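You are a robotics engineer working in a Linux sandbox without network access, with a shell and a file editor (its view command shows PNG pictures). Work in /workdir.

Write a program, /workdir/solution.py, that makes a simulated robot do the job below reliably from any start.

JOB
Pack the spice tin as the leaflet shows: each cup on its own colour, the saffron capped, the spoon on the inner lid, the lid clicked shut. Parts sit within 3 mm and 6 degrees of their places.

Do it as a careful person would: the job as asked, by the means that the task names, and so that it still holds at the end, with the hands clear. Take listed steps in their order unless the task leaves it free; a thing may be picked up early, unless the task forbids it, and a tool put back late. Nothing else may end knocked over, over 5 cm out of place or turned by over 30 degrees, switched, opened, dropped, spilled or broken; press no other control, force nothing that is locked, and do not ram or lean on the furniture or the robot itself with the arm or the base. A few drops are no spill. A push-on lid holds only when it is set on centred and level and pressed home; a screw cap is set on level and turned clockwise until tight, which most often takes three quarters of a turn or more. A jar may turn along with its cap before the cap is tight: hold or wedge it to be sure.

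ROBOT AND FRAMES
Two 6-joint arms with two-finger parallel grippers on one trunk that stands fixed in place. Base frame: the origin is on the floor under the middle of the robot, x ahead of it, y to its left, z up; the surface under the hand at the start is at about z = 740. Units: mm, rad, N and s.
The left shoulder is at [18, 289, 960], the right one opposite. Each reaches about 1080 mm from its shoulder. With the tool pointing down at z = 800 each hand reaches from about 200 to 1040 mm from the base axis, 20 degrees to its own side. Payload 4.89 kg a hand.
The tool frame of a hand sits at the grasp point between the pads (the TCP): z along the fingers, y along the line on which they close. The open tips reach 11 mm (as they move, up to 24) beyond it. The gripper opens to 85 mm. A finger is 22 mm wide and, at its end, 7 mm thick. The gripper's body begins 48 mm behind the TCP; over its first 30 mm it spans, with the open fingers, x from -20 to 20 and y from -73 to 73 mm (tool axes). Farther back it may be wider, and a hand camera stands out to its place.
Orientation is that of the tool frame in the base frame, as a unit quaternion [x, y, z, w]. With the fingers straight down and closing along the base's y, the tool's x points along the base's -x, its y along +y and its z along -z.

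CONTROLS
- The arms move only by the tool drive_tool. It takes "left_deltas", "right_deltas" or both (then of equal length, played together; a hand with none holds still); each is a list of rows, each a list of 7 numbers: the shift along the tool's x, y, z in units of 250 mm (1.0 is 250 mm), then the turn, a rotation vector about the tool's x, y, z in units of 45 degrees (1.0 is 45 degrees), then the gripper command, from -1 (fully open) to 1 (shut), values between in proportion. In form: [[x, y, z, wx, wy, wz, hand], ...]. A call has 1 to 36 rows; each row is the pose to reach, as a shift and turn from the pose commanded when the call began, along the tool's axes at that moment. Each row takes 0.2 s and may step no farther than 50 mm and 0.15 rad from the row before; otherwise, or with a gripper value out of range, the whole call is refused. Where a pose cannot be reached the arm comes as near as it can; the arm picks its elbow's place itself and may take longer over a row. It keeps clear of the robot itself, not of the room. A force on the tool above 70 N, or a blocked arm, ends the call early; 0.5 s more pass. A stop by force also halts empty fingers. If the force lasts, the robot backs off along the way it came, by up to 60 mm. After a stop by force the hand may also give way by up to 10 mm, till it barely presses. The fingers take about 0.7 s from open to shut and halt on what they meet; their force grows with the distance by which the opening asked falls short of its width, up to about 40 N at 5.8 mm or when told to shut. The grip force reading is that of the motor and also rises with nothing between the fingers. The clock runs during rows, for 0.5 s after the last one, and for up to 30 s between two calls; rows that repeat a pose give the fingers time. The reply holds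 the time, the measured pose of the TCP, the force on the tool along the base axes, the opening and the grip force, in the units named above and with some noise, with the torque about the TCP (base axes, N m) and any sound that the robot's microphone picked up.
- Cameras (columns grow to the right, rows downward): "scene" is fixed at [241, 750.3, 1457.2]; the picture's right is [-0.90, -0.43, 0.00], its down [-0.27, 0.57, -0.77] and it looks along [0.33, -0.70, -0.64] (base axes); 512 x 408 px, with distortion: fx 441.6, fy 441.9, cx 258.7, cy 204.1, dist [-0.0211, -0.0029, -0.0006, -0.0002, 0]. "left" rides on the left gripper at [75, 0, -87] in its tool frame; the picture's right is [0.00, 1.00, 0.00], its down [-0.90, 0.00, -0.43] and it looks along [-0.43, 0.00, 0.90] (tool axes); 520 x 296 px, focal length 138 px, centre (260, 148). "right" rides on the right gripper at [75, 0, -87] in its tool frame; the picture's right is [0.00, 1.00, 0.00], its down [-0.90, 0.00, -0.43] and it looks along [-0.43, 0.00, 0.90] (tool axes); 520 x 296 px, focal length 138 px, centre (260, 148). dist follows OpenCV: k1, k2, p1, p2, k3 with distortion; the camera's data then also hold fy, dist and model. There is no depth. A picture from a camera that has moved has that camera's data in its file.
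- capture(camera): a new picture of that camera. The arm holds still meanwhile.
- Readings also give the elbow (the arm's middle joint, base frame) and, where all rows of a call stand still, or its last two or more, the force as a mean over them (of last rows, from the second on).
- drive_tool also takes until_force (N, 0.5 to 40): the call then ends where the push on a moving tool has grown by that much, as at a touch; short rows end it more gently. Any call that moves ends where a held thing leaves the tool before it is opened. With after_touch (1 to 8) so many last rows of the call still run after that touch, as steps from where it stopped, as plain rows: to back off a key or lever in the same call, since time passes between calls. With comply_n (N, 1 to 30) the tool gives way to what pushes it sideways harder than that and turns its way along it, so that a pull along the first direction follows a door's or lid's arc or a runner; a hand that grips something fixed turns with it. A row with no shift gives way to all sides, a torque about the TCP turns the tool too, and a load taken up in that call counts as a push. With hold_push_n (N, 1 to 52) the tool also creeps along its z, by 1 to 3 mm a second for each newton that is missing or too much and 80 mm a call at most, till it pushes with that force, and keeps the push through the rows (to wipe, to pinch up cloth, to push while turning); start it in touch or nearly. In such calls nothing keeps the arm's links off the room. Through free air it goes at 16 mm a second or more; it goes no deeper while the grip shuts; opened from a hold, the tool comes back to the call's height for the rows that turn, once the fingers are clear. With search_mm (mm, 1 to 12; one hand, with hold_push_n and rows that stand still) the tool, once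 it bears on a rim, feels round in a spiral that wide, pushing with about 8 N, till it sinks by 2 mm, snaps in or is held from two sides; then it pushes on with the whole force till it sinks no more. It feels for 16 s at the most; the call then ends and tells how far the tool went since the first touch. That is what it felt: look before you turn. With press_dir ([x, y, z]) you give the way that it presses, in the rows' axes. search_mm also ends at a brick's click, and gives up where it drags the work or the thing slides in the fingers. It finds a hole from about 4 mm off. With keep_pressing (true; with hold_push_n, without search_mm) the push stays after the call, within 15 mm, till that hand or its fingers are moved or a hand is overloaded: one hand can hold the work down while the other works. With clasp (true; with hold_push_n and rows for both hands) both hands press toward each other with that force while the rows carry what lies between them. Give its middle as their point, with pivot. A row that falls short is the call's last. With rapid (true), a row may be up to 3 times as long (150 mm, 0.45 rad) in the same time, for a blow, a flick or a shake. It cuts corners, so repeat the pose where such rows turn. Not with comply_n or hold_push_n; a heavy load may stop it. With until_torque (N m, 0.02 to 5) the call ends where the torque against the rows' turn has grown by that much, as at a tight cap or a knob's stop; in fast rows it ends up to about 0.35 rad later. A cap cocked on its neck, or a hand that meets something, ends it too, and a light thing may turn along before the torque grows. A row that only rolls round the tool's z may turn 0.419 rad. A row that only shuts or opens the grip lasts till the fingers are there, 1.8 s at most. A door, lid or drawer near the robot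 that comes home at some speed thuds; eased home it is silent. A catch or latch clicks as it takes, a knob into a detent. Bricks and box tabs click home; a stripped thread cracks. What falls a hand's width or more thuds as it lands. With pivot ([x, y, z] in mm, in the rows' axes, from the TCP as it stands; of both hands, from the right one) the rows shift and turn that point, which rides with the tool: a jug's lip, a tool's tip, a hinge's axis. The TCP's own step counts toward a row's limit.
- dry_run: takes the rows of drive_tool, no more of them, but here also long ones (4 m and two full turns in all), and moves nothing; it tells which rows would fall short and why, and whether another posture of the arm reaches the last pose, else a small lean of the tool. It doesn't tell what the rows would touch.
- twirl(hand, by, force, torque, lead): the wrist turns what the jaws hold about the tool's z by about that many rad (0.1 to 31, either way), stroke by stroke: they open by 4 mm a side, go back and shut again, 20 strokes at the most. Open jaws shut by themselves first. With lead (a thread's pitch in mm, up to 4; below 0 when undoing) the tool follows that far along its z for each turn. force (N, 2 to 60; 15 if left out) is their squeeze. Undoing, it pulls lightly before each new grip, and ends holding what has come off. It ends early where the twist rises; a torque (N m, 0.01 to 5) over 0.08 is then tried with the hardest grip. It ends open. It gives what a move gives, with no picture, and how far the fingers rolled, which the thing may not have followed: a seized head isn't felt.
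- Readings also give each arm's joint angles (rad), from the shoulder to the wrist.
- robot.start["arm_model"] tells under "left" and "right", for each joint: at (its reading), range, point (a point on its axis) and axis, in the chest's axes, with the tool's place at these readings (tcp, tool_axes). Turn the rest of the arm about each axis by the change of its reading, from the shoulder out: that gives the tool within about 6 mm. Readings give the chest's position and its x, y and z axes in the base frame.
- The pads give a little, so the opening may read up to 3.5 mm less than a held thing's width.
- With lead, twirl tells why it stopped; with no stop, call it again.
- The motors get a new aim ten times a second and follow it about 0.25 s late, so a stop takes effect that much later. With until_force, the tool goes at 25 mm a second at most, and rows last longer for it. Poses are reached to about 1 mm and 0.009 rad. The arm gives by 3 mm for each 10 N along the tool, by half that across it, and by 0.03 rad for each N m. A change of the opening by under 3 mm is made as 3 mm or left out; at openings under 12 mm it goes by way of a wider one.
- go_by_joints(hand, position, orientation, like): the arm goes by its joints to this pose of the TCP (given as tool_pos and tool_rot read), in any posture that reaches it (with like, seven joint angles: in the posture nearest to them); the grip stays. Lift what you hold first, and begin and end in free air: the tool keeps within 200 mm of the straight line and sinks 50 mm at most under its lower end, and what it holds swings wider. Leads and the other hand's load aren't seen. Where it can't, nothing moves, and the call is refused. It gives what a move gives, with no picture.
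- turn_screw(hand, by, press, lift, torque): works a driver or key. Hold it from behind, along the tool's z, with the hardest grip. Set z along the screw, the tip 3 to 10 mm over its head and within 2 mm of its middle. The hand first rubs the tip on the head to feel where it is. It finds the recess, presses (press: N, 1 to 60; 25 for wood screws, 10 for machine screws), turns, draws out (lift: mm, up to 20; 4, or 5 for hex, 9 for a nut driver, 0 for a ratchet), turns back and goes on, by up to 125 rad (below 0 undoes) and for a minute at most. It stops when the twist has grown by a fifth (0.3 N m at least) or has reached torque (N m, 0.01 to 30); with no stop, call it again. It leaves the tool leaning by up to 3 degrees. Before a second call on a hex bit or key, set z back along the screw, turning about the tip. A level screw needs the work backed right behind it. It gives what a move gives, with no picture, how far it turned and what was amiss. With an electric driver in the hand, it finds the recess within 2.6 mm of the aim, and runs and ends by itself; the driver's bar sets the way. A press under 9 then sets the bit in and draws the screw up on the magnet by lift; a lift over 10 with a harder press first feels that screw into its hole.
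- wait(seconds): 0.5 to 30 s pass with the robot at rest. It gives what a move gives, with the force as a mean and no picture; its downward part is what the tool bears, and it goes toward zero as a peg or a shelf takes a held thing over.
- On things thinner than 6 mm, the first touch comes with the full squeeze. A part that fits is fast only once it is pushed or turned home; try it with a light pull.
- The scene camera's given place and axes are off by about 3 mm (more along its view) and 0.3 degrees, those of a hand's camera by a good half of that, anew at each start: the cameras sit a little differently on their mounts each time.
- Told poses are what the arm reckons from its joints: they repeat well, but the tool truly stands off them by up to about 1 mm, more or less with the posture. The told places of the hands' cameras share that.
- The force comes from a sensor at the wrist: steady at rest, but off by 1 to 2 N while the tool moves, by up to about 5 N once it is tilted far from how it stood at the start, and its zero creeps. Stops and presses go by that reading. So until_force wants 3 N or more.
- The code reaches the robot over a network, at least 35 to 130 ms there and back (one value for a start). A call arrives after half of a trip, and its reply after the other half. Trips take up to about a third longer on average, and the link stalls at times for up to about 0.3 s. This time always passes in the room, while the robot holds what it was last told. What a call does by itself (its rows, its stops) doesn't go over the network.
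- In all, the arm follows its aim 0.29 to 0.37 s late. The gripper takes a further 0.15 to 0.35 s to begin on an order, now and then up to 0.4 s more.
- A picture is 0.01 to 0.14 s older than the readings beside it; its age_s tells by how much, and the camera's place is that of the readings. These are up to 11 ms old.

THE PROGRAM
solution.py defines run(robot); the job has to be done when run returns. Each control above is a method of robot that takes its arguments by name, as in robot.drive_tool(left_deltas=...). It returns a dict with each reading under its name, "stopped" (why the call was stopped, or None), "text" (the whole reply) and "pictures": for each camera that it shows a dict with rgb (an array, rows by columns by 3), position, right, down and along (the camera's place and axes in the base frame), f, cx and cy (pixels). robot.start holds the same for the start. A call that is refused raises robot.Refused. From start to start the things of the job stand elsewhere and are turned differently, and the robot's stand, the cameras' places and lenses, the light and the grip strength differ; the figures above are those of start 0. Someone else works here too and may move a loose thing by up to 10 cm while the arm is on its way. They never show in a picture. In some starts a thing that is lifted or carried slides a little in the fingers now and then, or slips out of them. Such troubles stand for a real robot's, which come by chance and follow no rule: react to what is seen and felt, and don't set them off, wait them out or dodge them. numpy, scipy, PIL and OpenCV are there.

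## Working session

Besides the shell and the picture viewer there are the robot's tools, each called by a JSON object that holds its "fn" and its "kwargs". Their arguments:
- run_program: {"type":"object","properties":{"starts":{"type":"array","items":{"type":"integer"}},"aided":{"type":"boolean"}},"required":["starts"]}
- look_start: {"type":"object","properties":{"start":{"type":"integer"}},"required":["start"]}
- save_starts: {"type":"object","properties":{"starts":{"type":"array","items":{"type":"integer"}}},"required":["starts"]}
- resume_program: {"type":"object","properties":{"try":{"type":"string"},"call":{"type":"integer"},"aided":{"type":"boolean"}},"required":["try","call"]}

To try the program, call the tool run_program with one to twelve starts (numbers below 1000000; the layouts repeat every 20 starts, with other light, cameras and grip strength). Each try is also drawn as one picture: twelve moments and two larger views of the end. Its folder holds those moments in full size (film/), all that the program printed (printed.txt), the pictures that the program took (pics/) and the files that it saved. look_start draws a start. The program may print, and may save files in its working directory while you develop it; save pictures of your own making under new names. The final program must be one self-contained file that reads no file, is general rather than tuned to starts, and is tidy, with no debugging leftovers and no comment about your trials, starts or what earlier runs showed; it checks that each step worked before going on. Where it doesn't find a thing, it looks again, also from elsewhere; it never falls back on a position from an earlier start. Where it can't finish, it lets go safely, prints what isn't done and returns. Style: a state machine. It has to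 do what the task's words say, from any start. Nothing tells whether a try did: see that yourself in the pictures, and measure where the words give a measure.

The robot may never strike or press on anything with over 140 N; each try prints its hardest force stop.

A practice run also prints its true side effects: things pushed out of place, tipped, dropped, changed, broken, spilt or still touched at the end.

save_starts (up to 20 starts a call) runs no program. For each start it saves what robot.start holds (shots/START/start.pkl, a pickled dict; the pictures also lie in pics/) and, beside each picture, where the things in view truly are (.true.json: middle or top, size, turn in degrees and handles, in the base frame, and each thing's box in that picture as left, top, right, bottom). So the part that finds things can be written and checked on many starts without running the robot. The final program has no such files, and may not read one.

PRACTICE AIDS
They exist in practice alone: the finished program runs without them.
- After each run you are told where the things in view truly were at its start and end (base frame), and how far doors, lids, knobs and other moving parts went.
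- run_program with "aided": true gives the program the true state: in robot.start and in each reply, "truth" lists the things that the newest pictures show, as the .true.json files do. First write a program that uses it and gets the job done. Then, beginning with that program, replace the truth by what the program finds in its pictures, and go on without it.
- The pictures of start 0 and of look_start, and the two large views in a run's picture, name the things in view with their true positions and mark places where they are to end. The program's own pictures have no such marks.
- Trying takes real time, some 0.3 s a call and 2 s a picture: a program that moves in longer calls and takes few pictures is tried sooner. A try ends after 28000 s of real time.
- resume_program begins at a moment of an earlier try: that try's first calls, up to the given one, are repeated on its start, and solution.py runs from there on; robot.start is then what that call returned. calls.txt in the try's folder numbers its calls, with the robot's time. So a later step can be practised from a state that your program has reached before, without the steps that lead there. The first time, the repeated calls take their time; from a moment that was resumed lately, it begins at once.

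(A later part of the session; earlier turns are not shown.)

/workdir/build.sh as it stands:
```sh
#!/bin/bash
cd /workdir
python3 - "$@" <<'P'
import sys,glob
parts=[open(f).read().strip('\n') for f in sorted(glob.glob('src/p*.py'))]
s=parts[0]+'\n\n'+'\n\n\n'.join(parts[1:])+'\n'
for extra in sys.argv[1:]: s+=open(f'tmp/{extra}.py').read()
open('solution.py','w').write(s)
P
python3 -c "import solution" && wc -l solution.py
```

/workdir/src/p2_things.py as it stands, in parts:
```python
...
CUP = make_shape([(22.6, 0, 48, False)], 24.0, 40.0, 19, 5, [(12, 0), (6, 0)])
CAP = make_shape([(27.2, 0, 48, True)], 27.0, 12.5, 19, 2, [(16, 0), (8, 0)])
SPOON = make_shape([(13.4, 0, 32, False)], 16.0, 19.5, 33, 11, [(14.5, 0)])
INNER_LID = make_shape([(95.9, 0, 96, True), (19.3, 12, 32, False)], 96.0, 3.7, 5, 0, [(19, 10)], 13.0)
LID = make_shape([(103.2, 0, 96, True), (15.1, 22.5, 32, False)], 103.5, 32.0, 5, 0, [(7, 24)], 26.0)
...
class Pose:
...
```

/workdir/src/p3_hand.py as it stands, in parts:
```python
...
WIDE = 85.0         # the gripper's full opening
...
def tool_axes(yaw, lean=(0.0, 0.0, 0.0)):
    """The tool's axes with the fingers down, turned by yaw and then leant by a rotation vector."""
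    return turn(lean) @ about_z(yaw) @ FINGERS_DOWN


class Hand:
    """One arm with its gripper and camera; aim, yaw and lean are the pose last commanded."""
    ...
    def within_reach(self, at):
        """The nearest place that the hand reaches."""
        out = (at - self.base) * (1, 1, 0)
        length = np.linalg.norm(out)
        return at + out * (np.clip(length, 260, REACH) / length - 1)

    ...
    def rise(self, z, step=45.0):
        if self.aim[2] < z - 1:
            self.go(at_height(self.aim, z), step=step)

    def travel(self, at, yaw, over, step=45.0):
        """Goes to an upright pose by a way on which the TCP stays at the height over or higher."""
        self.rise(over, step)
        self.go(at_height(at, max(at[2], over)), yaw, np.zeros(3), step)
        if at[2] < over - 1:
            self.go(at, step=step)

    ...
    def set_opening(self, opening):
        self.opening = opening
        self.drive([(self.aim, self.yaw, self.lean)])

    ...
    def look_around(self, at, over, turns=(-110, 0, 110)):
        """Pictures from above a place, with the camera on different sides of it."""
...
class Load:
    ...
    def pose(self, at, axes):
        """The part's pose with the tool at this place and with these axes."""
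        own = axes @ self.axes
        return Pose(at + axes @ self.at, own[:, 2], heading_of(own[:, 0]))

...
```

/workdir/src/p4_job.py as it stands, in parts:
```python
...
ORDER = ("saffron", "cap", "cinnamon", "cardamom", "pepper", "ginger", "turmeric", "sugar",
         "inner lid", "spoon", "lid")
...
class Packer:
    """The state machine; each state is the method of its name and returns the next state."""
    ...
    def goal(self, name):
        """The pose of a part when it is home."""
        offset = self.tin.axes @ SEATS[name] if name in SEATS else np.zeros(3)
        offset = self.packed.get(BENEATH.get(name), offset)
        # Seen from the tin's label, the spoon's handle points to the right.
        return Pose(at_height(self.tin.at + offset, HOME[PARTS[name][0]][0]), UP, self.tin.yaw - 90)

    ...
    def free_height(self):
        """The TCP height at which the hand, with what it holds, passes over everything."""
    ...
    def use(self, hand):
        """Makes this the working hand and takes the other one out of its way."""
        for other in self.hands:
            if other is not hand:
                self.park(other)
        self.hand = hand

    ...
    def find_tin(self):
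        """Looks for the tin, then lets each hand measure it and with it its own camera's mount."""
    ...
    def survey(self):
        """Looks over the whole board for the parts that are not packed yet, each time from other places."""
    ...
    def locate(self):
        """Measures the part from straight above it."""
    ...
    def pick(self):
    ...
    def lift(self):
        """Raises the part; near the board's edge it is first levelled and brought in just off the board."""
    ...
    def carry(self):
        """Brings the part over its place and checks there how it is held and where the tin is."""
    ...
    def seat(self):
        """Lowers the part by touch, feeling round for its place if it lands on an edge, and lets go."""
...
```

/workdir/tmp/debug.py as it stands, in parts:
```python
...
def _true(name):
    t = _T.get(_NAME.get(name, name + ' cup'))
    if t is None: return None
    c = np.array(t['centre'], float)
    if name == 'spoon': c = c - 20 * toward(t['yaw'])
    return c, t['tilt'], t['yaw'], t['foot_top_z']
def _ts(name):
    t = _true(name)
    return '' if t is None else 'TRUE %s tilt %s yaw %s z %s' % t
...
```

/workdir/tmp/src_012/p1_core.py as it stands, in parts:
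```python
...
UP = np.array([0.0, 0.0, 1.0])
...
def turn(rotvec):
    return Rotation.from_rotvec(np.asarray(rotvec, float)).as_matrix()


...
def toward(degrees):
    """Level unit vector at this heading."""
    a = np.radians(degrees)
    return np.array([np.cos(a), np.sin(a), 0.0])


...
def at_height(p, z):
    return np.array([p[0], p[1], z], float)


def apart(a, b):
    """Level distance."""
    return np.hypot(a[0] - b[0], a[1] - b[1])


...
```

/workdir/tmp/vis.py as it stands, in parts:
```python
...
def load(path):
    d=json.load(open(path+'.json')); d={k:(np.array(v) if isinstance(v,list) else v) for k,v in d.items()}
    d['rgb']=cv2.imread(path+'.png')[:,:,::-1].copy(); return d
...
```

{"fn": "run_program", "kwargs": {"starts": [51,58,43,45,46,47,48,49,50,52,53,55], "aided": true}}

```text
start 51: the program ran to its end; ended at 806 s after 463 calls; force stops 0; side effects: none; picture: runs/015_start51/film.png
truly, at the start (base frame, mm): turmeric cup middle [446.0, -129.0, 770.0], turned -162.0 degrees; ginger cup middle [405.0, 327.0, 770.0], turned 172.0 degrees; pepper cup middle [405.0, -303.0, 770.0], turned -76.0 degrees; cardamom cup middle [599.0, 113.0, 770.0], turned -79.0 degrees; cinnamon cup middle [496.0, -253.0, 770.0], turned -4.0 degrees; sugar cup middle [720.0, 80.0, 770.0], turned -83.0 degrees; saffron cup middle [454.0, 193.0, 770.0], turned -129.0 degrees; flat inner lid middle [569.0, -410.0, 758.0], turned 106.0 degrees; spice spoon middle [388.0, 3.0, 750.0], turned 84.0 degrees; small cup lid middle [720.0, -160.0, 756.0], turned 90.0 degrees; spice tin lid middle [667.0, 272.0, 779.0], turned 1.0 degrees; spice tin middle [590.0, -40.0, 779.0], turned -90.0 degrees; spice board middle [585.0, -40.0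, 745.0], turned -90.0 degrees
truly, at the end (base frame, mm): spice tin lid middle [590.0, -39.0, 825.0], turned 2.0 degrees
The tin is packed and shut.

start 58: the program ran to its end; ended at 879 s after 443 calls; force stops 0; side effects: none; picture: runs/015_start58/film.png
truly, at the start (base frame, mm): turmeric cup middle [626.0, -301.0, 770.0], turned 4.0 degrees; ginger cup middle [484.0, 299.0, 766.0], turned 10.0 degrees; pepper cup middle [485.0, -410.0, 766.0], turned -105.0 degrees; cardamom cup middle [594.0, 138.0, 770.0], turned 6.0 degrees; cinnamon cup middle [545.0, -276.0, 770.0], turned 133.0 degrees; sugar cup middle [541.0, 13.0, 770.0], turned 100.0 degrees; saffron cup middle [577.0, 263.0, 770.0], turned 118.0 degrees; flat inner lid middle [785.0, -384.0, 758.0], turned 77.0 degrees; spice spoon middle [487.0, 118.0, 750.0], turned 85.0 degrees; small cup lid middle [820.0, -160.0, 756.0], turned 90.0 degrees; spice tin lid middle [738.0, 313.0, 779.0], turned -85.0 degrees; spice tin middle [690.0, -40.0, 779.0], turned -90.0 degrees; spice board middle [685.0, -40.0, 745.0], turned -90.0 degrees
truly, at the end (base frame, mm): turmeric cup middle [626.0, -301.0, 770.0], turned 4.0 degrees; ginger cup middle [484.0, 299.0, 766.0], turned 10.0 degrees; pepper cup middle [689.0, -101.0, 792.0], turned 172.0 degrees; cardamom cup middle [753.0, -40.0, 774.0], turned 1.0 degrees; cinnamon cup middle [722.0, 16.0, 774.0], turned -167.0 degrees; sugar cup middle [541.0, 13.0, 770.0], turned 100.0 degrees; saffron cup middle [691.0, -40.0, 774.0], turned 116.0 degrees; flat inner lid middle [785.0, -384.0, 758.0], turned 77.0 degrees; spice spoon middle [487.0, 119.0, 750.0], turned 85.0 degrees; small cup lid middle [691.0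, -40.0, 790.0], turned 128.0 degrees; spice tin lid middle [738.0, 313.0, 779.0], turned -85.0 degrees
pepper: the right hand was stopped: stopped in row 20 (right hand): the held thing left the tool; the commanded pose is now the measured one
pepper: it is not where it was seen
pepper: it is not where it was seen
pepper: it is not where it was seen
pepper: it is not where it was seen
pepper: it is not where it was seen
pepper: it is not where it was seen
pepper: it is not where it was seen
Not done: pepper, ginger, turmeric, sugar, inner lid, spoon, lid

start 43: the program ran to its end; ended at 727 s after 436 calls; force stops 0; side effects: none; picture: runs/015_start43/film.png
truly, at the start (base frame, mm): turmeric cup middle [481.0, -168.0, 765.0], turned -8.0 degrees; ginger cup middle [534.0, 87.0, 770.0], turned 1.0 degrees; pepper cup middle [560.0, -205.0, 770.0], turned -92.0 degrees; cardamom cup middle [543.0, 322.0, 770.0], turned -123.0 degrees; cinnamon cup middle [486.0, -325.0, 766.0], turned -71.0 degrees; sugar cup middle [820.0, 80.0, 770.0], turned -83.0 degrees; saffron cup middle [513.0, 178.0, 770.0], turned 40.0 degrees; flat inner lid middle [714.0, -323.0, 758.0], turned -170.0 degrees; spice spoon middle [689.0, 127.0, 760.0], turned -161.0 degrees; small cup lid middle [820.0, -160.0, 756.0], turned 90.0 degrees; spice tin lid middle [770.0, 340.0, 779.0], turned -40.0 degrees; spice tin middle [690.0, -40.0, 779.0], turned -90.0 degrees; spice board middle [685.0, -40.0, 745.0], turned -90.0 degrees
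truly, at the end (base frame, mm): spice tin lid middle [690.0, -40.0, 825.0], turned -36.0 degrees
The tin is packed and shut.

start 45: the program ran to its end; ended at 724 s after 426 calls; force stops 0; side effects: none; picture: runs/015_start45/film.png
truly, at the start (base frame, mm): turmeric cup middle [571.0, -444.0, 770.0], turned 13.0 degrees; ginger cup middle [537.0, 100.0, 770.0], turned 144.0 degrees; pepper cup middle [483.0, -250.0, 766.0], turned -151.0 degrees; cardamom cup middle [510.0, 226.0, 770.0], turned -17.0 degrees; cinnamon cup middle [569.0, -305.0, 770.0], turned 100.0 degrees; sugar cup middle [544.0, 21.0, 770.0], turned -10.0 degrees; saffron cup middle [558.0, 385.0, 766.0], turned 53.0 degrees; flat inner lid middle [749.0, -331.0, 758.0], turned 81.0 degrees; spice spoon middle [526.0, -66.0, 760.0], turned -141.0 degrees; small cup lid middle [820.0, -160.0, 756.0], turned 90.0 degrees; spice tin lid middle [754.0, 273.0, 779.0], turned 76.0 degrees; spice tin middle [690.0, -40.0, 779.0], turned -90.0 degrees; spice board middle [685.0, -40.0, 745.0], turned -90.0 degrees
truly, at the end (base frame, mm): spice tin lid middle [690.0, -40.0, 825.0], turned 75.0 degrees
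The tin is packed and shut.

start 46: the program ran to its end; ended at 724 s after 428 calls; force stops 0; side effects: none; picture: runs/015_start46/film.png
truly, at the start (base frame, mm): turmeric cup middle [515.0, -151.0, 770.0], turned -17.0 degrees; ginger cup middle [505.0, 18.0, 770.0], turned 174.0 degrees; pepper cup middle [482.0, -47.0, 766.0], turned -85.0 degrees; cardamom cup middle [535.0, 298.0, 770.0], turned -17.0 degrees; cinnamon cup middle [506.0, -291.0, 770.0], turned -13.0 degrees; sugar cup middle [820.0, 230.0, 770.0], turned -83.0 degrees; saffron cup middle [533.0, 385.0, 770.0], turned -60.0 degrees; flat inner lid middle [728.0, -183.0, 758.0], turned 170.0 degrees; spice spoon middle [517.0, 214.0, 760.0], turned 119.0 degrees; small cup lid middle [820.0, -10.0, 756.0], turned 90.0 degrees; spice tin lid middle [729.0, 424.0, 779.0], turned -97.0 degrees; spice tin middle [690.0, 110.0, 779.0], turned -90.0 degrees; spice board middle [685.0, 110.0, 745.0], turned -90.0 degrees
truly, at the end (base frame, mm): spice tin lid middle [690.0, 110.0, 825.0], turned -99.0 degrees; wiper cage middle [720.0, -700.0, 775.0], turned -90.0 degrees
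The tin is packed and shut.

start 47: the program ran to its end; ended at 1256 s after 811 calls; force stops 0; side effects: none; picture: runs/015_start47/film.png
truly, at the start (base frame, mm): turmeric cup middle [437.0, -28.0, 770.0], turned -141.0 degrees; ginger cup middle [474.0, 134.0, 770.0], turned -95.0 degrees; pepper cup middle [387.0, -241.0, 766.0], turned 161.0 degrees; cardamom cup middle [386.0, 134.0, 766.0], turned -107.0 degrees; cinnamon cup middle [429.0, -338.0, 770.0], turned -86.0 degrees; sugar cup middle [720.0, 80.0, 770.0], turned -83.0 degrees; saffron cup middle [458.0, 339.0, 770.0], turned 123.0 degrees; flat inner lid middle [665.0, -343.0, 758.0], turned 3.0 degrees; spice spoon middle [426.0, 59.0, 760.0], turned -26.0 degrees; small cup lid middle [720.0, -160.0, 756.0], turned 90.0 degrees; spice tin lid middle [640.0, 245.0, 779.0], turned 90.0 degrees; spice tin middle [590.0, -40.0, 779.0], turned -90.0 degrees; spice tin leaflet middle [910.0, 64.0, 873.0], turned -90.0 degrees; spice board middle [585.0, -40.0, 745.0], turned -90.0 degrees
truly, at the end (base frame, mm): turmeric cup middle [437.0, -28.0, 770.0], turned -141.0 degrees; ginger cup middle [474.0, 134.0, 770.0], turned -95.0 degrees; pepper cup middle [386.0, -241.0, 766.0], turned 162.0 degrees; cardamom cup middle [385.0, 135.0, 766.0], turned -107.0 degrees; cinnamon cup middle [429.0, -338.0, 770.0], turned -86.0 degrees; sugar cup middle [720.0, 80.0, 770.0], turned -83.0 degrees; saffron cup middle [590.0, -36.0, 774.0], turned 123.0 degrees; flat inner lid middle [665.0, -343.0, 758.0], turned 3.0 degrees; spice spoon middle [426.0, 59.0, 760.0], turned -26.0 degrees; small cup lid middle [590.0, -40.0, 800.0], turned -123.0 degrees; spice tin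 lid middle [640.0, 245.0, 779.0], turned 90.0 degrees
saffron: the left hand was stopped: stopped in row 4 (left hand): the held thing left the tool; the commanded pose is now the measured one
cap: the right hand was stopped: stopped in row 8 (right hand): the held thing left the tool; the commanded pose is now the measured one
cap: it has been moved
cap: it is not where it was seen
cap: it does not go into its place
cap: it does not go into its place
cap: it does not go into its place
cap: it does not go into its place
cap: it does not go into its place
cap: it does not go into its place
cap: it does not go into its place
Not done: cap, cinnamon, cardamom, pepper, ginger, turmeric, sugar, inner lid, spoon, lid

start 48: the program ran to its end; ended at 1096 s after 557 calls; force stops 0; side effects: none; picture: runs/015_start48/film.png
truly, at the start (base frame, mm): turmeric cup middle [440.0, -339.0, 767.0], turned 82.0 degrees; ginger cup middle [471.0, 103.0, 770.0], turned 66.0 degrees; pepper cup middle [458.0, -256.0, 770.0], turned -1.0 degrees; cardamom cup middle [451.0, 259.0, 770.0], turned 37.0 degrees; cinnamon cup middle [432.0, -481.0, 765.0], turned 17.0 degrees; sugar cup middle [770.0, 30.0, 770.0], turned -83.0 degrees; saffron cup middle [438.0, -91.0, 767.0], turned 56.0 degrees; flat inner lid middle [710.0, -425.0, 758.0], turned 69.0 degrees; spice spoon middle [453.0, 10.0, 760.0], turned 140.0 degrees; small cup lid middle [770.0, -210.0, 756.0], turned 90.0 degrees; spice tin lid middle [712.0, 214.0, 779.0], turned 166.0 degrees; spice tin middle [640.0, -90.0, 779.0], turned -90.0 degrees; spice board middle [635.0, -90.0, 745.0], turned -90.0 degrees
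truly, at the end (base frame, mm): spice tin lid middle [640.0, -90.0, 825.0], turned 168.0 degrees
lid: the spoon is no longer in its place
lid: the spoon is no longer in its place
lid: the spoon is no longer in its place
lid: the spoon is no longer in its place
lid: the spoon is no longer in its place
lid: the spoon is no longer in its place
lid: the spoon is no longer in its place
The tin is packed and shut.

start 49: the program ran to its end; ended at 816 s after 474 calls; force stops 0; side effects: none; picture: runs/015_start49/film.png
truly, at the start (base frame, mm): turmeric cup middle [372.0, -81.0, 770.0], turned -98.0 degrees; ginger cup middle [368.0, 279.0, 770.0], turned -129.0 degrees; pepper cup middle [354.0, 0.0, 770.0], turned -111.0 degrees; cardamom cup middle [369.0, 530.0, 768.0], turned -117.0 degrees; cinnamon cup middle [392.0, -253.0, 770.0], turned 32.0 degrees; sugar cup middle [670.0, 230.0, 770.0], turned -83.0 degrees; saffron cup middle [423.0, 441.0, 770.0], turned -15.0 degrees; flat inner lid middle [602.0, -241.0, 758.0], turned -149.0 degrees; spice spoon middle [399.0, 139.0, 760.0], turned -99.0 degrees; small cup lid middle [670.0, -10.0, 756.0], turned 90.0 degrees; spice tin lid middle [597.0, 438.0, 779.0], turned 73.0 degrees; spice tin middle [540.0, 110.0, 779.0], turned -90.0 degrees; spice board middle [535.0, 110.0, 745.0], turned -90.0 degrees; spice tin leaflet middle [879.0, 192.0, 873.0], turned -87.0 degrees
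truly, at the end (base frame, mm): spice tin lid middle [540.0, 110.0, 825.0], turned 72.0 degrees; wiper cage middle [570.0, -700.0, 775.0], turned -90.0 degrees; juice cup middle [515.0, -830.0, 780.0], turned -90.0 degrees
inner lid: the right hand was stopped: stopped in row 7 (right hand): the held thing left the tool; the commanded pose is now the measured one
lid: the left hand was stopped: stopped in row 5 (left hand): the held thing left the tool; the commanded pose is now the measured one
The tin is packed and shut.

start 50: the program ran to its end; ended at 788 s after 429 calls; force stops 0; side effects: none; picture: runs/015_start50/film.png
truly, at the start (base frame, mm): turmeric cup middle [598.0, -295.0, 770.0], turned 112.0 degrees; ginger cup middle [509.0, 125.0, 770.0], turned -41.0 degrees; pepper cup middle [503.0, -436.0, 770.0], turned -126.0 degrees; cardamom cup middle [512.0, 319.0, 770.0], turned 36.0 degrees; cinnamon cup middle [617.0, -466.0, 766.0], turned 26.0 degrees; sugar cup middle [820.0, 80.0, 770.0], turned -83.0 degrees; saffron cup middle [548.0, 48.0, 770.0], turned 173.0 degrees; flat inner lid middle [796.0, -387.0, 758.0], turned -103.0 degrees; spice spoon middle [505.0, -121.0, 760.0], turned 138.0 degrees; small cup lid middle [820.0, -160.0, 756.0], turned 90.0 degrees; spice tin lid middle [747.0, 300.0, 779.0], turned -62.0 degrees; spice tin middle [690.0, -40.0, 779.0], turned -90.0 degrees; spice board middle [685.0, -40.0, 745.0], turned -90.0 degrees
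truly, at the end (base frame, mm): spice tin lid middle [690.0, -40.0, 825.0], turned -61.0 degrees
The tin is packed and shut.

start 52: the program ran to its end; ended at 728 s after 418 calls; force stops 0; side effects: none; picture: runs/015_start52/film.png
truly, at the start (base frame, mm): turmeric cup middle [433.0, -115.0, 766.0], turned 44.0 degrees; ginger cup middle [455.0, 205.0, 770.0], turned -163.0 degrees; pepper cup middle [433.0, -283.0, 766.0], turned -150.0 degrees; cardamom cup middle [474.0, 485.0, 770.0], turned 174.0 degrees; cinnamon cup middle [526.0, -236.0, 770.0], turned 81.0 degrees; sugar cup middle [770.0, 230.0, 770.0], turned -83.0 degrees; saffron cup middle [491.0, 333.0, 770.0], turned 39.0 degrees; flat inner lid middle [708.0, -250.0, 758.0], turned 26.0 degrees; spice spoon middle [505.0, -39.0, 760.0], turned 177.0 degrees; small cup lid middle [634.0, 263.0, 756.0], turned -72.0 degrees; spice tin lid middle [720.0, 450.0, 779.0], turned -87.0 degrees; spice tin middle [640.0, 110.0, 779.0], turned -90.0 degrees; spice board middle [635.0, 110.0, 745.0], turned -90.0 degrees; spice tin leaflet middle [975.0, 195.0, 873.0], turned -88.0 degrees
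truly, at the end (base frame, mm): spice tin lid middle [640.0, 110.0, 825.0], turned -82.0 degrees; wiper cage middle [670.0, -700.0, 775.0], turned -90.0 degrees
The tin is packed and shut.

start 53: the program ran to its end; ended at 683 s after 429 calls; force stops 0; side effects: none; picture: runs/015_start53/film.png
truly, at the start (base frame, mm): turmeric cup middle [332.0, -233.0, 766.0], turned 19.0 degrees; ginger cup middle [363.0, 178.0, 770.0], turned 45.0 degrees; pepper cup middle [450.0, -233.0, 770.0], turned -171.0 degrees; cardamom cup middle [358.0, 355.0, 770.0], turned 105.0 degrees; cinnamon cup middle [362.0, -36.0, 770.0], turned -133.0 degrees; sugar cup middle [670.0, 130.0, 770.0], turned -83.0 degrees; saffron cup middle [367.0, 274.0, 770.0], turned -161.0 degrees; flat inner lid middle [598.0, -294.0, 758.0], turned -90.0 degrees; spice spoon middle [385.0, 85.0, 760.0], turned 48.0 degrees; small cup lid middle [670.0, -110.0, 756.0], turned 90.0 degrees; spice tin lid middle [590.0, 295.0, 779.0], turned 90.0 degrees; spice tin middle [540.0, 10.0, 779.0], turned -90.0 degrees; spice board middle [535.0, 10.0, 745.0], turned -90.0 degrees; spice tin leaflet middle [869.0, 73.0, 873.0], turned -86.0 degrees
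truly, at the end (base frame, mm): turmeric cup middle [332.0, -233.0, 766.0], turned 19.0 degrees; ginger cup middle [507.0, -45.0, 774.0], turned 100.0 degrees; pepper cup middle [573.0, -45.0, 774.0], turned 124.0 degrees; cardamom cup middle [604.0, 9.0, 774.0], turned 100.0 degrees; cinnamon cup middle [572.0, 65.0, 774.0], turned -74.0 degrees; sugar cup middle [670.0, 130.0, 770.0], turned -83.0 degrees; saffron cup middle [541.0, 11.0, 774.0], turned -171.0 degrees; flat inner lid middle [598.0, -294.0, 758.0], turned -90.0 degrees; spice spoon middle [385.0, 85.0, 760.0], turned 48.0 degrees; small cup lid middle [541.0, 11.0, 790.0], turned 150.0 degrees; spice tin lid middle [590.0, 295.0, 779.0], turned 90.0 degrees; wiper cage middle [570.0, -800.0, 775.0], turned -90.0 degrees
turmeric: the right hand does not reach its aim
turmeric: the right hand does not reach its aim
turmeric: the right hand does not reach its aim
turmeric: the right hand does not reach its aim
turmeric: the right hand does not reach its aim
turmeric: the right hand does not reach its aim
turmeric: the right hand does not reach its aim
turmeric: the right hand does not reach its aim
Not done: turmeric, sugar, inner lid, spoon, lid

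start 55: the program ran to its end; ended at 740 s after 443 calls; force stops 0; side effects: none; picture: runs/015_start55/film.png
truly, at the start (base frame, mm): turmeric cup middle [540.0, -181.0, 770.0], turned 70.0 degrees; ginger cup middle [525.0, 73.0, 770.0], turned 7.0 degrees; pepper cup middle [486.0, -67.0, 766.0], turned 32.0 degrees; cardamom cup middle [576.0, 371.0, 770.0], turned 0.0 degrees; cinnamon cup middle [548.0, -261.0, 770.0], turned -107.0 degrees; sugar cup middle [820.0, 230.0, 770.0], turned -83.0 degrees; saffron cup middle [484.0, 249.0, 766.0], turned -9.0 degrees; flat inner lid middle [757.0, -255.0, 758.0], turned 131.0 degrees; spice spoon middle [511.0, 161.0, 760.0], turned -54.0 degrees; small cup lid middle [820.0, -10.0, 756.0], turned 90.0 degrees; spice tin lid middle [753.0, 429.0, 779.0], turned -11.0 degrees; spice tin middle [690.0, 110.0, 779.0], turned -90.0 degrees; spice board middle [685.0, 110.0, 745.0], turned -90.0 degrees
truly, at the end (base frame, mm): spice tin lid middle [690.0, 111.0, 825.0], turned -12.0 degrees; wiper cage middle [720.0, -700.0, 775.0], turned -90.0 degrees
The tin is packed and shut.
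```

```bash
cd /workdir; F='s/yaw [-0-9.]* sc/sc/; s/stopped in row [0-9]* (.* hand): the force.*\[\]/touch/'; grep -A7 '== pepper' runs/015_start58/debug.txt | head -9 | sed "$F" | cut -c1-150; grep -A8 '== cap' runs/015_start47/debug.txt | head -22 | sed "$F"| cut -c1-150;  grep -A12 '== spoon' runs/015_start48/debug.txt | head -16 | sed "$F"| cut -c1-150; grep -A4 '== turmeric' runs/015_start53/debug.txt | head -5 | sed "$F"| cut -c1-150; grep -A14 '== spoon' runs/015_start51/debug.txt | sed "$F"| cut -c1-150 | head -14; grep -h slide runs/015*/debug.txt | cut -c1-150
```

```text
== pepper (right) call 192 t=340 pic 59
    located [ 477.7 -409.7  785.9] tilt 18.5 sc 0.96 TRUE [ 485. -410.  766.] tilt 18 yaw -105.0 z [738.0, 794.0]
    grip w 48 at [-0.4  0.   1.2] yaw 80 lean [ -1.4 -18.5   0. ] open 68
    lift call 208 t=369.1
    ! call 212 [719.5 -95.5 864.2] F [-0.1 -0.1 -0.2] Tq [ 30. -20.   0.] gap 14.8 t 378.7 stopped in row 20 (right hand): the held thing left the too
pepper: the right hand was stopped: stopped in row 20 (right hand): the held thing left the tool; the commanded pose is now the measured one
== pepper (right) call 216 t=384 pic 64
    fallen pic 64 None TRUE [ 689. -101.  792.] tilt 84 yaw 172.0 z [758.0, 825.0]
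    fallen pic 67 None TRUE [ 689. -101.  792.] tilt 84 yaw 172.0 z [758.0, 825.0]
== cap (right) call 100 t=186 pic 34
    located [ 719.9 -159.9  761.7] tilt 0.0 sc 0.56 TRUE [ 720. -160.  756.] tilt 0 yaw 90.0 z [750.0, 763.0]
    grip w 53 at [ 0.  0. 13.] yaw -1 lean [0. 0. 0.] open 70
    lift call 115 t=211.9
    ! call 119 [622.9 -67.3 848.2] F [ 0.5 -0.2  0.6] Tq [30. 70.  0.] gap 21.3 t 218.2 stopped in row 8 (right hand): the held thing left the tool; t
cap: the right hand was stopped: stopped in row 8 (right hand): the held thing left the tool; the commanded pose is now the measured one
== cap (right) call 123 t=224 pic 39
    fallen pic 39 [587.6 -94.5 834. ] tilt 23.5 sc 0.31 TRUE [ 702. -140.  756.] tilt 180 yaw -45.0 z [750.0, 763.0]
    fallen pic 42 [520.2 -65.4 816.2] tilt 42.6 sc 0.38 TRUE [ 702. -140.  756.] tilt 180 yaw -45.0 z [750.0, 763.0]
    fallen pic 45 [520.9 -16.4 817.7] tilt 34.4 sc 0.41 TRUE [ 702. -140.  756.] tilt 180 yaw -45.0 z [750.0, 763.0]
    fallen pic 48 [522.4  -2.9 817.4] tilt 41.6 sc 0.41 TRUE [ 702. -140.  756.] tilt 180 yaw -45.0 z [750.0, 763.0]
    located [522.4  -2.9 817.4] tilt 41.6 sc 0.41 TRUE [ 702. -140.  756.] tilt 180 yaw -45.0 z [750.0, 763.0]
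    grip w 53 at [-5.7  3.3  7.5] yaw -20 lean [-21.  -35.9   0. ] open 64
cap: it has been moved
== cap (right) call 155 t=311 pic 52
    fallen pic 52 [477.9 123.  772.9] tilt 50.0 sc 0.42 TRUE [ 702. -140.  756.] tilt 180 yaw -45.0 z [750.0, 763.0]
    fallen pic 55 None TRUE [ 702. -140.  756.] tilt 180 yaw -45.0 z [750.0, 763.0]
    fallen pic 58 None TRUE [ 702. -140.  756.] tilt 180 yaw -45.0 z [750.0, 763.0]
cap: it is not where it was seen
survey {'lid': '[640.  245.8 781.6] 0.72', 'inner lid': '[ 664.7 -342.9  752.9] 0.50', 'cap': '[ 702.  -139.8  762.3] 0.64', 'cinnamon': '[ 429.4 -337
== cap (right) call 206 t=413 pic 72
    located [ 701.7 -140.2  763.9] tilt 0.0 sc 0.55 TRUE [ 702. -140.  756.] tilt 180 yaw -45.0 z [750.0, 763.0]
== spoon (right) call 346 t=623 pic 101
    located [469.2  -2.6 770.9] tilt 0.0 sc 0.76 TRUE [468.3  -2.9 760. ] tilt 0 yaw 140.0 z [750.0, 769.0]
    grip w 10 at [-27.3  21.9  16.5] yaw -39 lean [0. 0. 0.] open 26
    lift call 361 t=645.6
    ! call 370 [ 640.8 -124.6  840.8] F [-0.2 -0.6  0.8] Tq [ 70. -10. -10.] gap 10.0 t 661.6 touch
    fit [641.4 -90.3 822.3] tilt 1.0 sc 0.75 d [ 1.2  0.2 -0.2] TRUE [640. -90. 813.] tilt 0 yaw -90.0 z [803.0, 822.0]
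lid: the spoon is no longer in its place
== spoon (right) call 392 t=703 pic 113
    fallen pic 113 [641.9 -89.6 822.6] tilt 0.2 sc 0.83 TRUE [640. -90. 813.] tilt 0 yaw -90.0 z [803.0, 822.0]
lid: the spoon is no longer in its place
== spoon (right) call 411 t=750 pic 119
    fallen pic 119 [641.6 -89.6 822.7] tilt 1.7 sc 0.83 TRUE [640. -90. 813.] tilt 0 yaw -90.0 z [803.0, 822.0]
lid: the spoon is no longer in its place
== spoon (right) call 430 t=797 pic 125
    fallen pic 125 [641.6 -90.  822.3] tilt 1.5 sc 0.84 TRUE [640. -90. 813.] tilt 0 yaw -90.0 z [803.0, 822.0]
lid: the spoon is no longer in its place
== turmeric (right) call 249 t=421 pic 74
    located [ 326.5 -232.9  784.7] tilt 18.1 sc 0.82 TRUE [ 332. -233.  766.] tilt 16 yaw 19.0 z [738.0, 793.0]
    grip w 48 at [-0.4  0.   1.2] yaw 80 lean [ -1.7 -18.    0. ] open 68
turmeric: the right hand does not reach its aim
== turmeric (right) call 272 t=455 pic 81
== spoon (right) call 357 t=623 pic 104
    located [380.8 -10.9 765.2] tilt 37.8 sc 0.77 TRUE [385.2 -15.8 750. ] tilt 35 yaw 82.0 z [722.0, 777.0]
    grip w 32 at [-5.4  4.   8.7] yaw -62 lean [-22.6 -30.3   0. ] open 48
    lift call 371 t=644.5
    set_down call 374
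    ! call 377 [455.8  41.2 781.2] F [ 0.  -0.7  1.4] Tq [100.  20.  10.] gap 32.0 t 659.3 touch
== spoon (right) call 380 t=664 pic 109
    located [455.7  42.3 769.7] tilt 0.0 sc 0.87 TRUE [456.  42. 760.] tilt 0 yaw 87.0 z [750.0, 769.0]
    grip w 10 at [ 1.6 35.  16.5] yaw 87 lean [0. 0. 0.] open 26
    lift call 395 t=685.3
    ! call 407 [589.5 -74.4 838.6] F [0.2 0.3 1.1] Tq [0. 0. 0.] gap 9.9 t 704.7 touch
    fit [588.9 -38.2 822. ] tilt 2.8 sc 0.82 d [-0.3  0.8 -0.5] TRUE [588.7 -39.  813. ] tilt 0 yaw -89.0 z [803.0, 822.0]
== lid (left) call 425 t=737 pic 121
    located [667.  273.3 781.7] tilt 0.0 sc 0.80 TRUE [667. 272. 779.] tilt 0 yaw 1.0 z [750.0, 808.0]
    slide [-0.1  0.   7.6] [-0. -0. -0.] expect [589.2 -39.6 854.5] TRUE [589. -39. 835.] tilt 3 yaw 122.0 z [813.0, 856.0]
    slide [ 0.6  0.  -1.7] [-0. -3. -0.] expect [589.  -36.6 836.1] TRUE [590. -35. 827.] tilt 179 yaw 51.0 z [820.0, 834.0]
    slide [-1.4  0.  -0.1] [ 0.  -3.3  0. ] expect [589.1 -35.6 834. ] TRUE [589. -37. 827.] tilt 179 yaw 137.0 z [820.0, 834.0]
    slide [-1.8  0.   0.8] [-0.  -3.6  0. ] expect [588.8 -34.2 833.5] TRUE [588. -36. 827.] tilt 180 yaw -128.0 z [820.0, 833.0]
    slide [-1.5  0.   0.5] [ 0.  -3.8 -0. ] expect [589.3 -34.7 834.3] TRUE [589. -36. 827.] tilt 180 yaw -43.0 z [821.0, 834.0]
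    slide [-1.6  0.  -0.2] [-0.  -1.7  0. ] expect [590.1 -34.2 835.2] TRUE [590. -36. 827.] tilt 180 yaw 63.0 z [820.0, 834.0]
    slide [-1.4  0.   0.3] [ 0.  -3.9  0. ] expect [589.2 -35.  834.6] TRUE [589. -36. 827.] tilt 180 yaw 150.0 z [821.0, 834.0]
    slide [-1.4  0.   0.3] [ 0.  -3.9  0. ] expect [590.  -34.7 833.6] TRUE [589. -36. 827.] tilt 180 yaw -123.0 z [820.0, 834.0]
    slide [ 0.1  0.  11.6] [ 0.   0.7 -0. ] expect [ 608.6 -145.7  850.3] TRUE [ 608. -145.  830.] tilt 0 yaw 120.0 z [810.0, 850.0]
    slide [ 4.2  0.  12.4] [-0.  -0.5 -0. ] expect [503.3  51.2 849.8] TRUE [505.  53. 830.] tilt 0 yaw -80.0 z [810.0, 850.0]
    slide [ 0.3  0.  -1.1] [ 0.  -2.3  0. ] expect [658.2 -97.6 862.3] TRUE [658. -97. 841.] tilt 0 yaw 14.0 z [821.0, 861.0]
    slide [ 0.3  0.  -1.5] [-0.   1.9  0. ] expect [627.4 -41.1 864.2] TRUE [627. -41. 843.] tilt 0 yaw 107.0 z [822.0, 863.0]
    slide [ 0.2  0.  -2.4] [-0.  -0.8 -0. ] expect [608.5  55.2 864.9] TRUE [608.  55. 844.] tilt 0 yaw -108.0 z [824.0, 864.0]
    slide [-0.2  0.   6. ] [-0.  -0.7  0. ] expect [577.2 109.6 855.9] TRUE [577. 110. 837.] tilt 0 yaw 130.0 z [817.0, 857.0]
    slide [-0.   0.   2.3] [-0.  -0.9 -0. ] expect [609.5 165.6 859.3] TRUE [609. 167. 839.] tilt 1 yaw -140.0 z [818.0, 859.0]
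    slide [0.7 0.  0.6] [ 0.  -3.6 -0. ] expect [538.7   8.4 834.4] TRUE [539.   8. 828.] tilt 0 yaw 150.0 z [822.0, 835.0]
    slide [ 0.2  0.  -3.9] [-0.  -5.9 -0. ] expect [689.9 111.7 853.1] TRUE [690. 111. 840.] tilt 0 yaw -90.0 z [830.0, 850.0]
    slide [-0.2  0.   5. ] [-0.  1.  0.] expect [689.5 -40.1 857.1] TRUE [690. -40. 837.] tilt 0 yaw 116.0 z [817.0, 858.0]
```

```bash
cd /workdir && python3 - <<'E'
import pickle,numpy as np
np.set_printoptions(precision=3,suppress=True,linewidth=200)
import glob
d=pickle.load(open(sorted(glob.glob('shots/*/start.pkl'))[0],'rb'))
for k,v in d['arm_model']['right'].items(): print(k,np.array(v) if not isinstance(v,dict) else v)
print(d['right_joint angles'])
E
tail -32 runs/015_start53/calls.txt | head -14 | cut -c1-260
```

```text
at [ 0.082 -0.079  0.     1.797  1.718  1.57   0.081]
range [[-2.967  2.967]
 [-1.658  1.955]
 [ 0.     0.   ]
 [ 0.035  2.862]
 [-1.152  4.765]
 [-2.967  2.967]
 [-3.054  3.054]]
point [[  60.  -420.     0. ]
 [  48.8 -282.5    0. ]
 [  48.8 -282.5    0. ]
 [  26.1 -415.7  423.7]
 [ 412.6 -384.2  366.2]
 [ 402.2 -257.6  366.2]
 [ 502.  -249.4  266.3]]
axis [[ 0.     0.     1.   ]
 [-0.081  0.997  0.   ]
 [ 0.     0.     0.   ]
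 [-0.081  0.997  0.   ]
 [ 0.081 -0.997  0.   ]
 [-0.997 -0.081 -0.001]
 [ 0.001  0.    -1.   ]]
slides [False False False False False False False]
tcp [ 502.  -249.4  124.2]
tool_axes [[-1.    -0.    -0.001]
 [-0.     1.     0.   ]
 [ 0.001  0.    -1.   ]]
[0.082, -0.079, 0.0, 1.796, 1.719, 1.571, 0.082]
398 638.9 s drive_tool
399 639.7 s drive_tool
400 640.5 s drive_tool
401 641.4 s drive_tool
402 642.6 s drive_tool
403 643.6 s drive_tool
404 644.9 s drive_tool
405 647.9 s drive_tool
406 648.0 s capture
407 651.9 s drive_tool
408 651.9 s capture
409 655.8 s drive_tool
410 655.8 s capture
411 658.4 s drive_tool
```

```bash
cd /workdir && cat > tmp/probe.py <<'E'

def run(robot):
    h = Hand(robot, 'right'); l = Hand(robot, 'left')
    print(h.at, h.yaw, l.at)
    def dry(h, poses):
        axes = tool_axes(h.yaw, h.lean)
        rows = [[*((at - h.aim) @ axes / 250).tolist(), *(Rotation.from_matrix(axes.T @ tool_axes(yaw, lean)).as_rotvec() * 4 / np.pi).tolist(), -1] for at, yaw, lean in poses]
        r = robot.dry_run(**{h.name + '_deltas': rows}); return r
    lean = np.radians([-1.7, -18, 0]); at = np.array([326.1, -232.9, 785.9]); ax = turn(lean) @ UP
    for yaw in (80, 40, 0, -80):
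        r = dry(h, [(at + 45 * ax, yaw, lean), (at, yaw, lean)])
        print(yaw, {k: v for k, v in r.items() if k != 'pictures'})
E
./build.sh probe; sed -n 250,264p runs/015_start53/calls.txt | tr '\n' ';'
```

```text
1400 solution.py
250 423.1 s drive_tool;251 424.2 s drive_tool;252 424.2 s capture;253 428.1 s drive_tool;254 428.1 s capture;255 432.0 s drive_tool;256 432.1 s capture;257 434.9 s drive_tool;258 434.9 s capture;259 436.2 s drive_tool;260 437.0 s drive_tool;261 437.8 s drive_tool;262 438.7 s drive_tool;263 439.5 s drive_tool;264 440.6 s drive_tool;
```

{"fn": "resume_program", "kwargs": {"try": "015_start53", "call": 256}}

```text
start 53: the program ran to its end; ended at 432 s after 4 calls; force stops 0; side effects: none; picture: runs/016_start53/film.png
truly, at the start (base frame, mm): turmeric cup middle [332.0, -233.0, 766.0], turned 19.0 degrees; ginger cup middle [363.0, 178.0, 770.0], turned 45.0 degrees; pepper cup middle [450.0, -233.0, 770.0], turned -171.0 degrees; cardamom cup middle [358.0, 355.0, 770.0], turned 105.0 degrees; cinnamon cup middle [362.0, -36.0, 770.0], turned -133.0 degrees; sugar cup middle [670.0, 130.0, 770.0], turned -83.0 degrees; saffron cup middle [367.0, 274.0, 770.0], turned -161.0 degrees; flat inner lid middle [598.0, -294.0, 758.0], turned -90.0 degrees; spice spoon middle [385.0, 85.0, 760.0], turned 48.0 degrees; small cup lid middle [670.0, -110.0, 756.0], turned 90.0 degrees; spice tin lid middle [590.0, 295.0, 779.0], turned 90.0 degrees; spice tin middle [540.0, 10.0, 779.0], turned -90.0 degrees; spice board middle [535.0, 10.0, 745.0], turned -90.0 degrees; spice tin leaflet middle [869.0, 73.0, 873.0], turned -86.0 degrees
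truly, at the end (base frame, mm): turmeric cup middle [332.0, -233.0, 766.0], turned 19.0 degrees; ginger cup middle [507.0, -45.0, 774.0], turned 100.0 degrees; pepper cup middle [573.0, -45.0, 774.0], turned 124.0 degrees; cardamom cup middle [604.0, 9.0, 774.0], turned 100.0 degrees; cinnamon cup middle [572.0, 65.0, 774.0], turned -74.0 degrees; sugar cup middle [670.0, 130.0, 770.0], turned -83.0 degrees; saffron cup middle [541.0, 11.0, 774.0], turned -171.0 degrees; flat inner lid middle [598.0, -294.0, 758.0], turned -90.0 degrees; spice spoon middle [385.0, 85.0, 760.0], turned 48.0 degrees; small cup lid middle [541.0, 11.0, 790.0], turned 150.0 degrees; spice tin lid middle [590.0, 295.0, 779.0], turned 90.0 degrees; spice tin middle [540.0, 10.0, 779.0], turned -90.0 degrees; spice board middle [535.0, 10.0, 745.0], turned -90.0 degrees
[ 327.2 -232.2  836.3] 120.82278489522065 [400.9 480.4 980.3]
80 {'stopped': None, 'text': "right hand would fall short: row 2 (row 2: the arm would meet the robot's body; short by 44.0 mm and 0.0 rad; no clear posture reaches the last pose from here; it does with the tool turned by [-0.209, -0.157, -0.07] rad about the base axes)", 'right hand would fall short': "row 2 (row 2: the arm would meet the robot's body; short by 44.0 mm and 0.0 rad; no clear posture reaches the last pose from here; it does with the tool turned by [-0.209, -0.157, -0.07] rad about the base axes)"}
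40 {'stopped': None, 'text': "right hand would fall short: row 2 (row 2: the arm would meet the robot's body; short by 44.0 mm and 0.0 rad; no clear posture reaches the last pose from here; it does with the tool turned by [-0.192, -0.175, -0.052] rad about the base axes)", 'right hand would fall short': "row 2 (row 2: the arm would meet the robot's body; short by 44.0 mm and 0.0 rad; no clear posture reaches the last pose from here; it does with the tool turned by [-0.192, -0.175, -0.052] rad about the base axes)"}
0 {'stopped': None, 'text': "right hand would fall short: row 2 (row 2: the arm would meet the robot's body; short by 44.0 mm and 0.0 rad; no clear posture reaches the last pose from here; it does with the tool turned by [-0.244, 0.0, -0.087] rad about the base axes)", 'right hand would fall short': "row 2 (row 2: the arm would meet the robot's body; short by 44.0 mm and 0.0 rad; no clear posture reaches the last pose from here; it does with the tool turned by [-0.244, 0.0, -0.087] rad about the base axes)"}
-80 {'stopped': None, 'text': 'right hand would fall short: row 1, 2 (row 1: joint 6 at its end (1 is at the shoulder); short by 8.0 mm and 1.484 rad; no clear posture reaches the last pose from here; it does with the tool turned by [-0.035, 0.262, -0.017] rad about the base axes)', 'right hand would fall short': 'row 1, 2 (row 1: joint 6 at its end (1 is at the shoulder); short by 8.0 mm and 1.484 rad; no clear posture reaches the last pose from here; it does with the tool turned by [-0.035, 0.262, -0.017] rad about the base axes)'}
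```

```bash
cd /workdir && cat > tmp/collect.py <<'E'

# ---- practice fixture: lets parts go over the tin's rim and takes pictures of how they lie
def _collect(self):
    _P[0] = self
    self.find_tin(); self.survey()
    rng = np.random.default_rng(int(abs(self.hands[0].mount[0]) * 1e6))
    npack = int(rng.integers(1, 5))
    names = list(ORDER)
    if npack > 1 and rng.random() < 0.5: npack -= 0
    a0 = rng.uniform(0, 360); first = True
    for i, name in enumerate(names):
        try:
            self.name = name
            place = self.loose[name].at
            self.use(min(self.hands, key=lambda h: apart(place, h.base)))
            st = self.locate(); self.pick(); self.lift()
            if i < npack:
                self.carry(); self.seat(); self.packed[name] = self.goal(name).at - self.tin.at; del self.loose[name]; continue
            sh = self.shape; hand = self.hand
            if sh is CUP: r = rng.uniform(84, 97) if first else rng.uniform(103, 114); first = False
            elif sh is CAP: r = rng.uniform(20, 95)
            elif sh is SPOON: r = rng.uniform(100, 135)
            else: r = rng.uniform(60, 130)
            a0 += 67 if sh is CUP else 150
            if sh in (LID, INNER_LID): a0 = 90 * hand.side + rng.uniform(-40, 40)
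            at = at_height(self.tin.at + r * toward(a0), self.free_height())
            hand.travel(hand.within_reach(at), hand.yaw * 0.5, self.free_height(), step=30.0)
            hand.set_opening(WIDE)
            self.loose[name], self.load = self.load.pose(hand.at, hand.axes), None
            _ST[0] = 'far'; over = self.free_height() + 3
            hand.look_around(at_height(hand.at, over), over)
            c, tilt, yaw, zz = _true(name)
            print('    dropped', name, 'r %.0f' % r, 'lies r %.0f' % apart(c, self.tin.at), _ts(name), 'pic', len(_LOG) - 3)
            if zz[0] > 700:
                _ST[0] = 'near'; hand.look_around(hand.within_reach(at_height(c, max(zz[1] + 42, 840))), over)
            self.loose[name] = Pose(at_height(c, zz[1] - (sh.crown)), UP)
        except Trouble as e:
            print('    skip', name, e)
            self.load = None; self.hand.set_opening(WIDE); self.hand.rise(930)
Packer.run = _collect
E
./build.sh debug collect
```

```text
1517 solution.py
```

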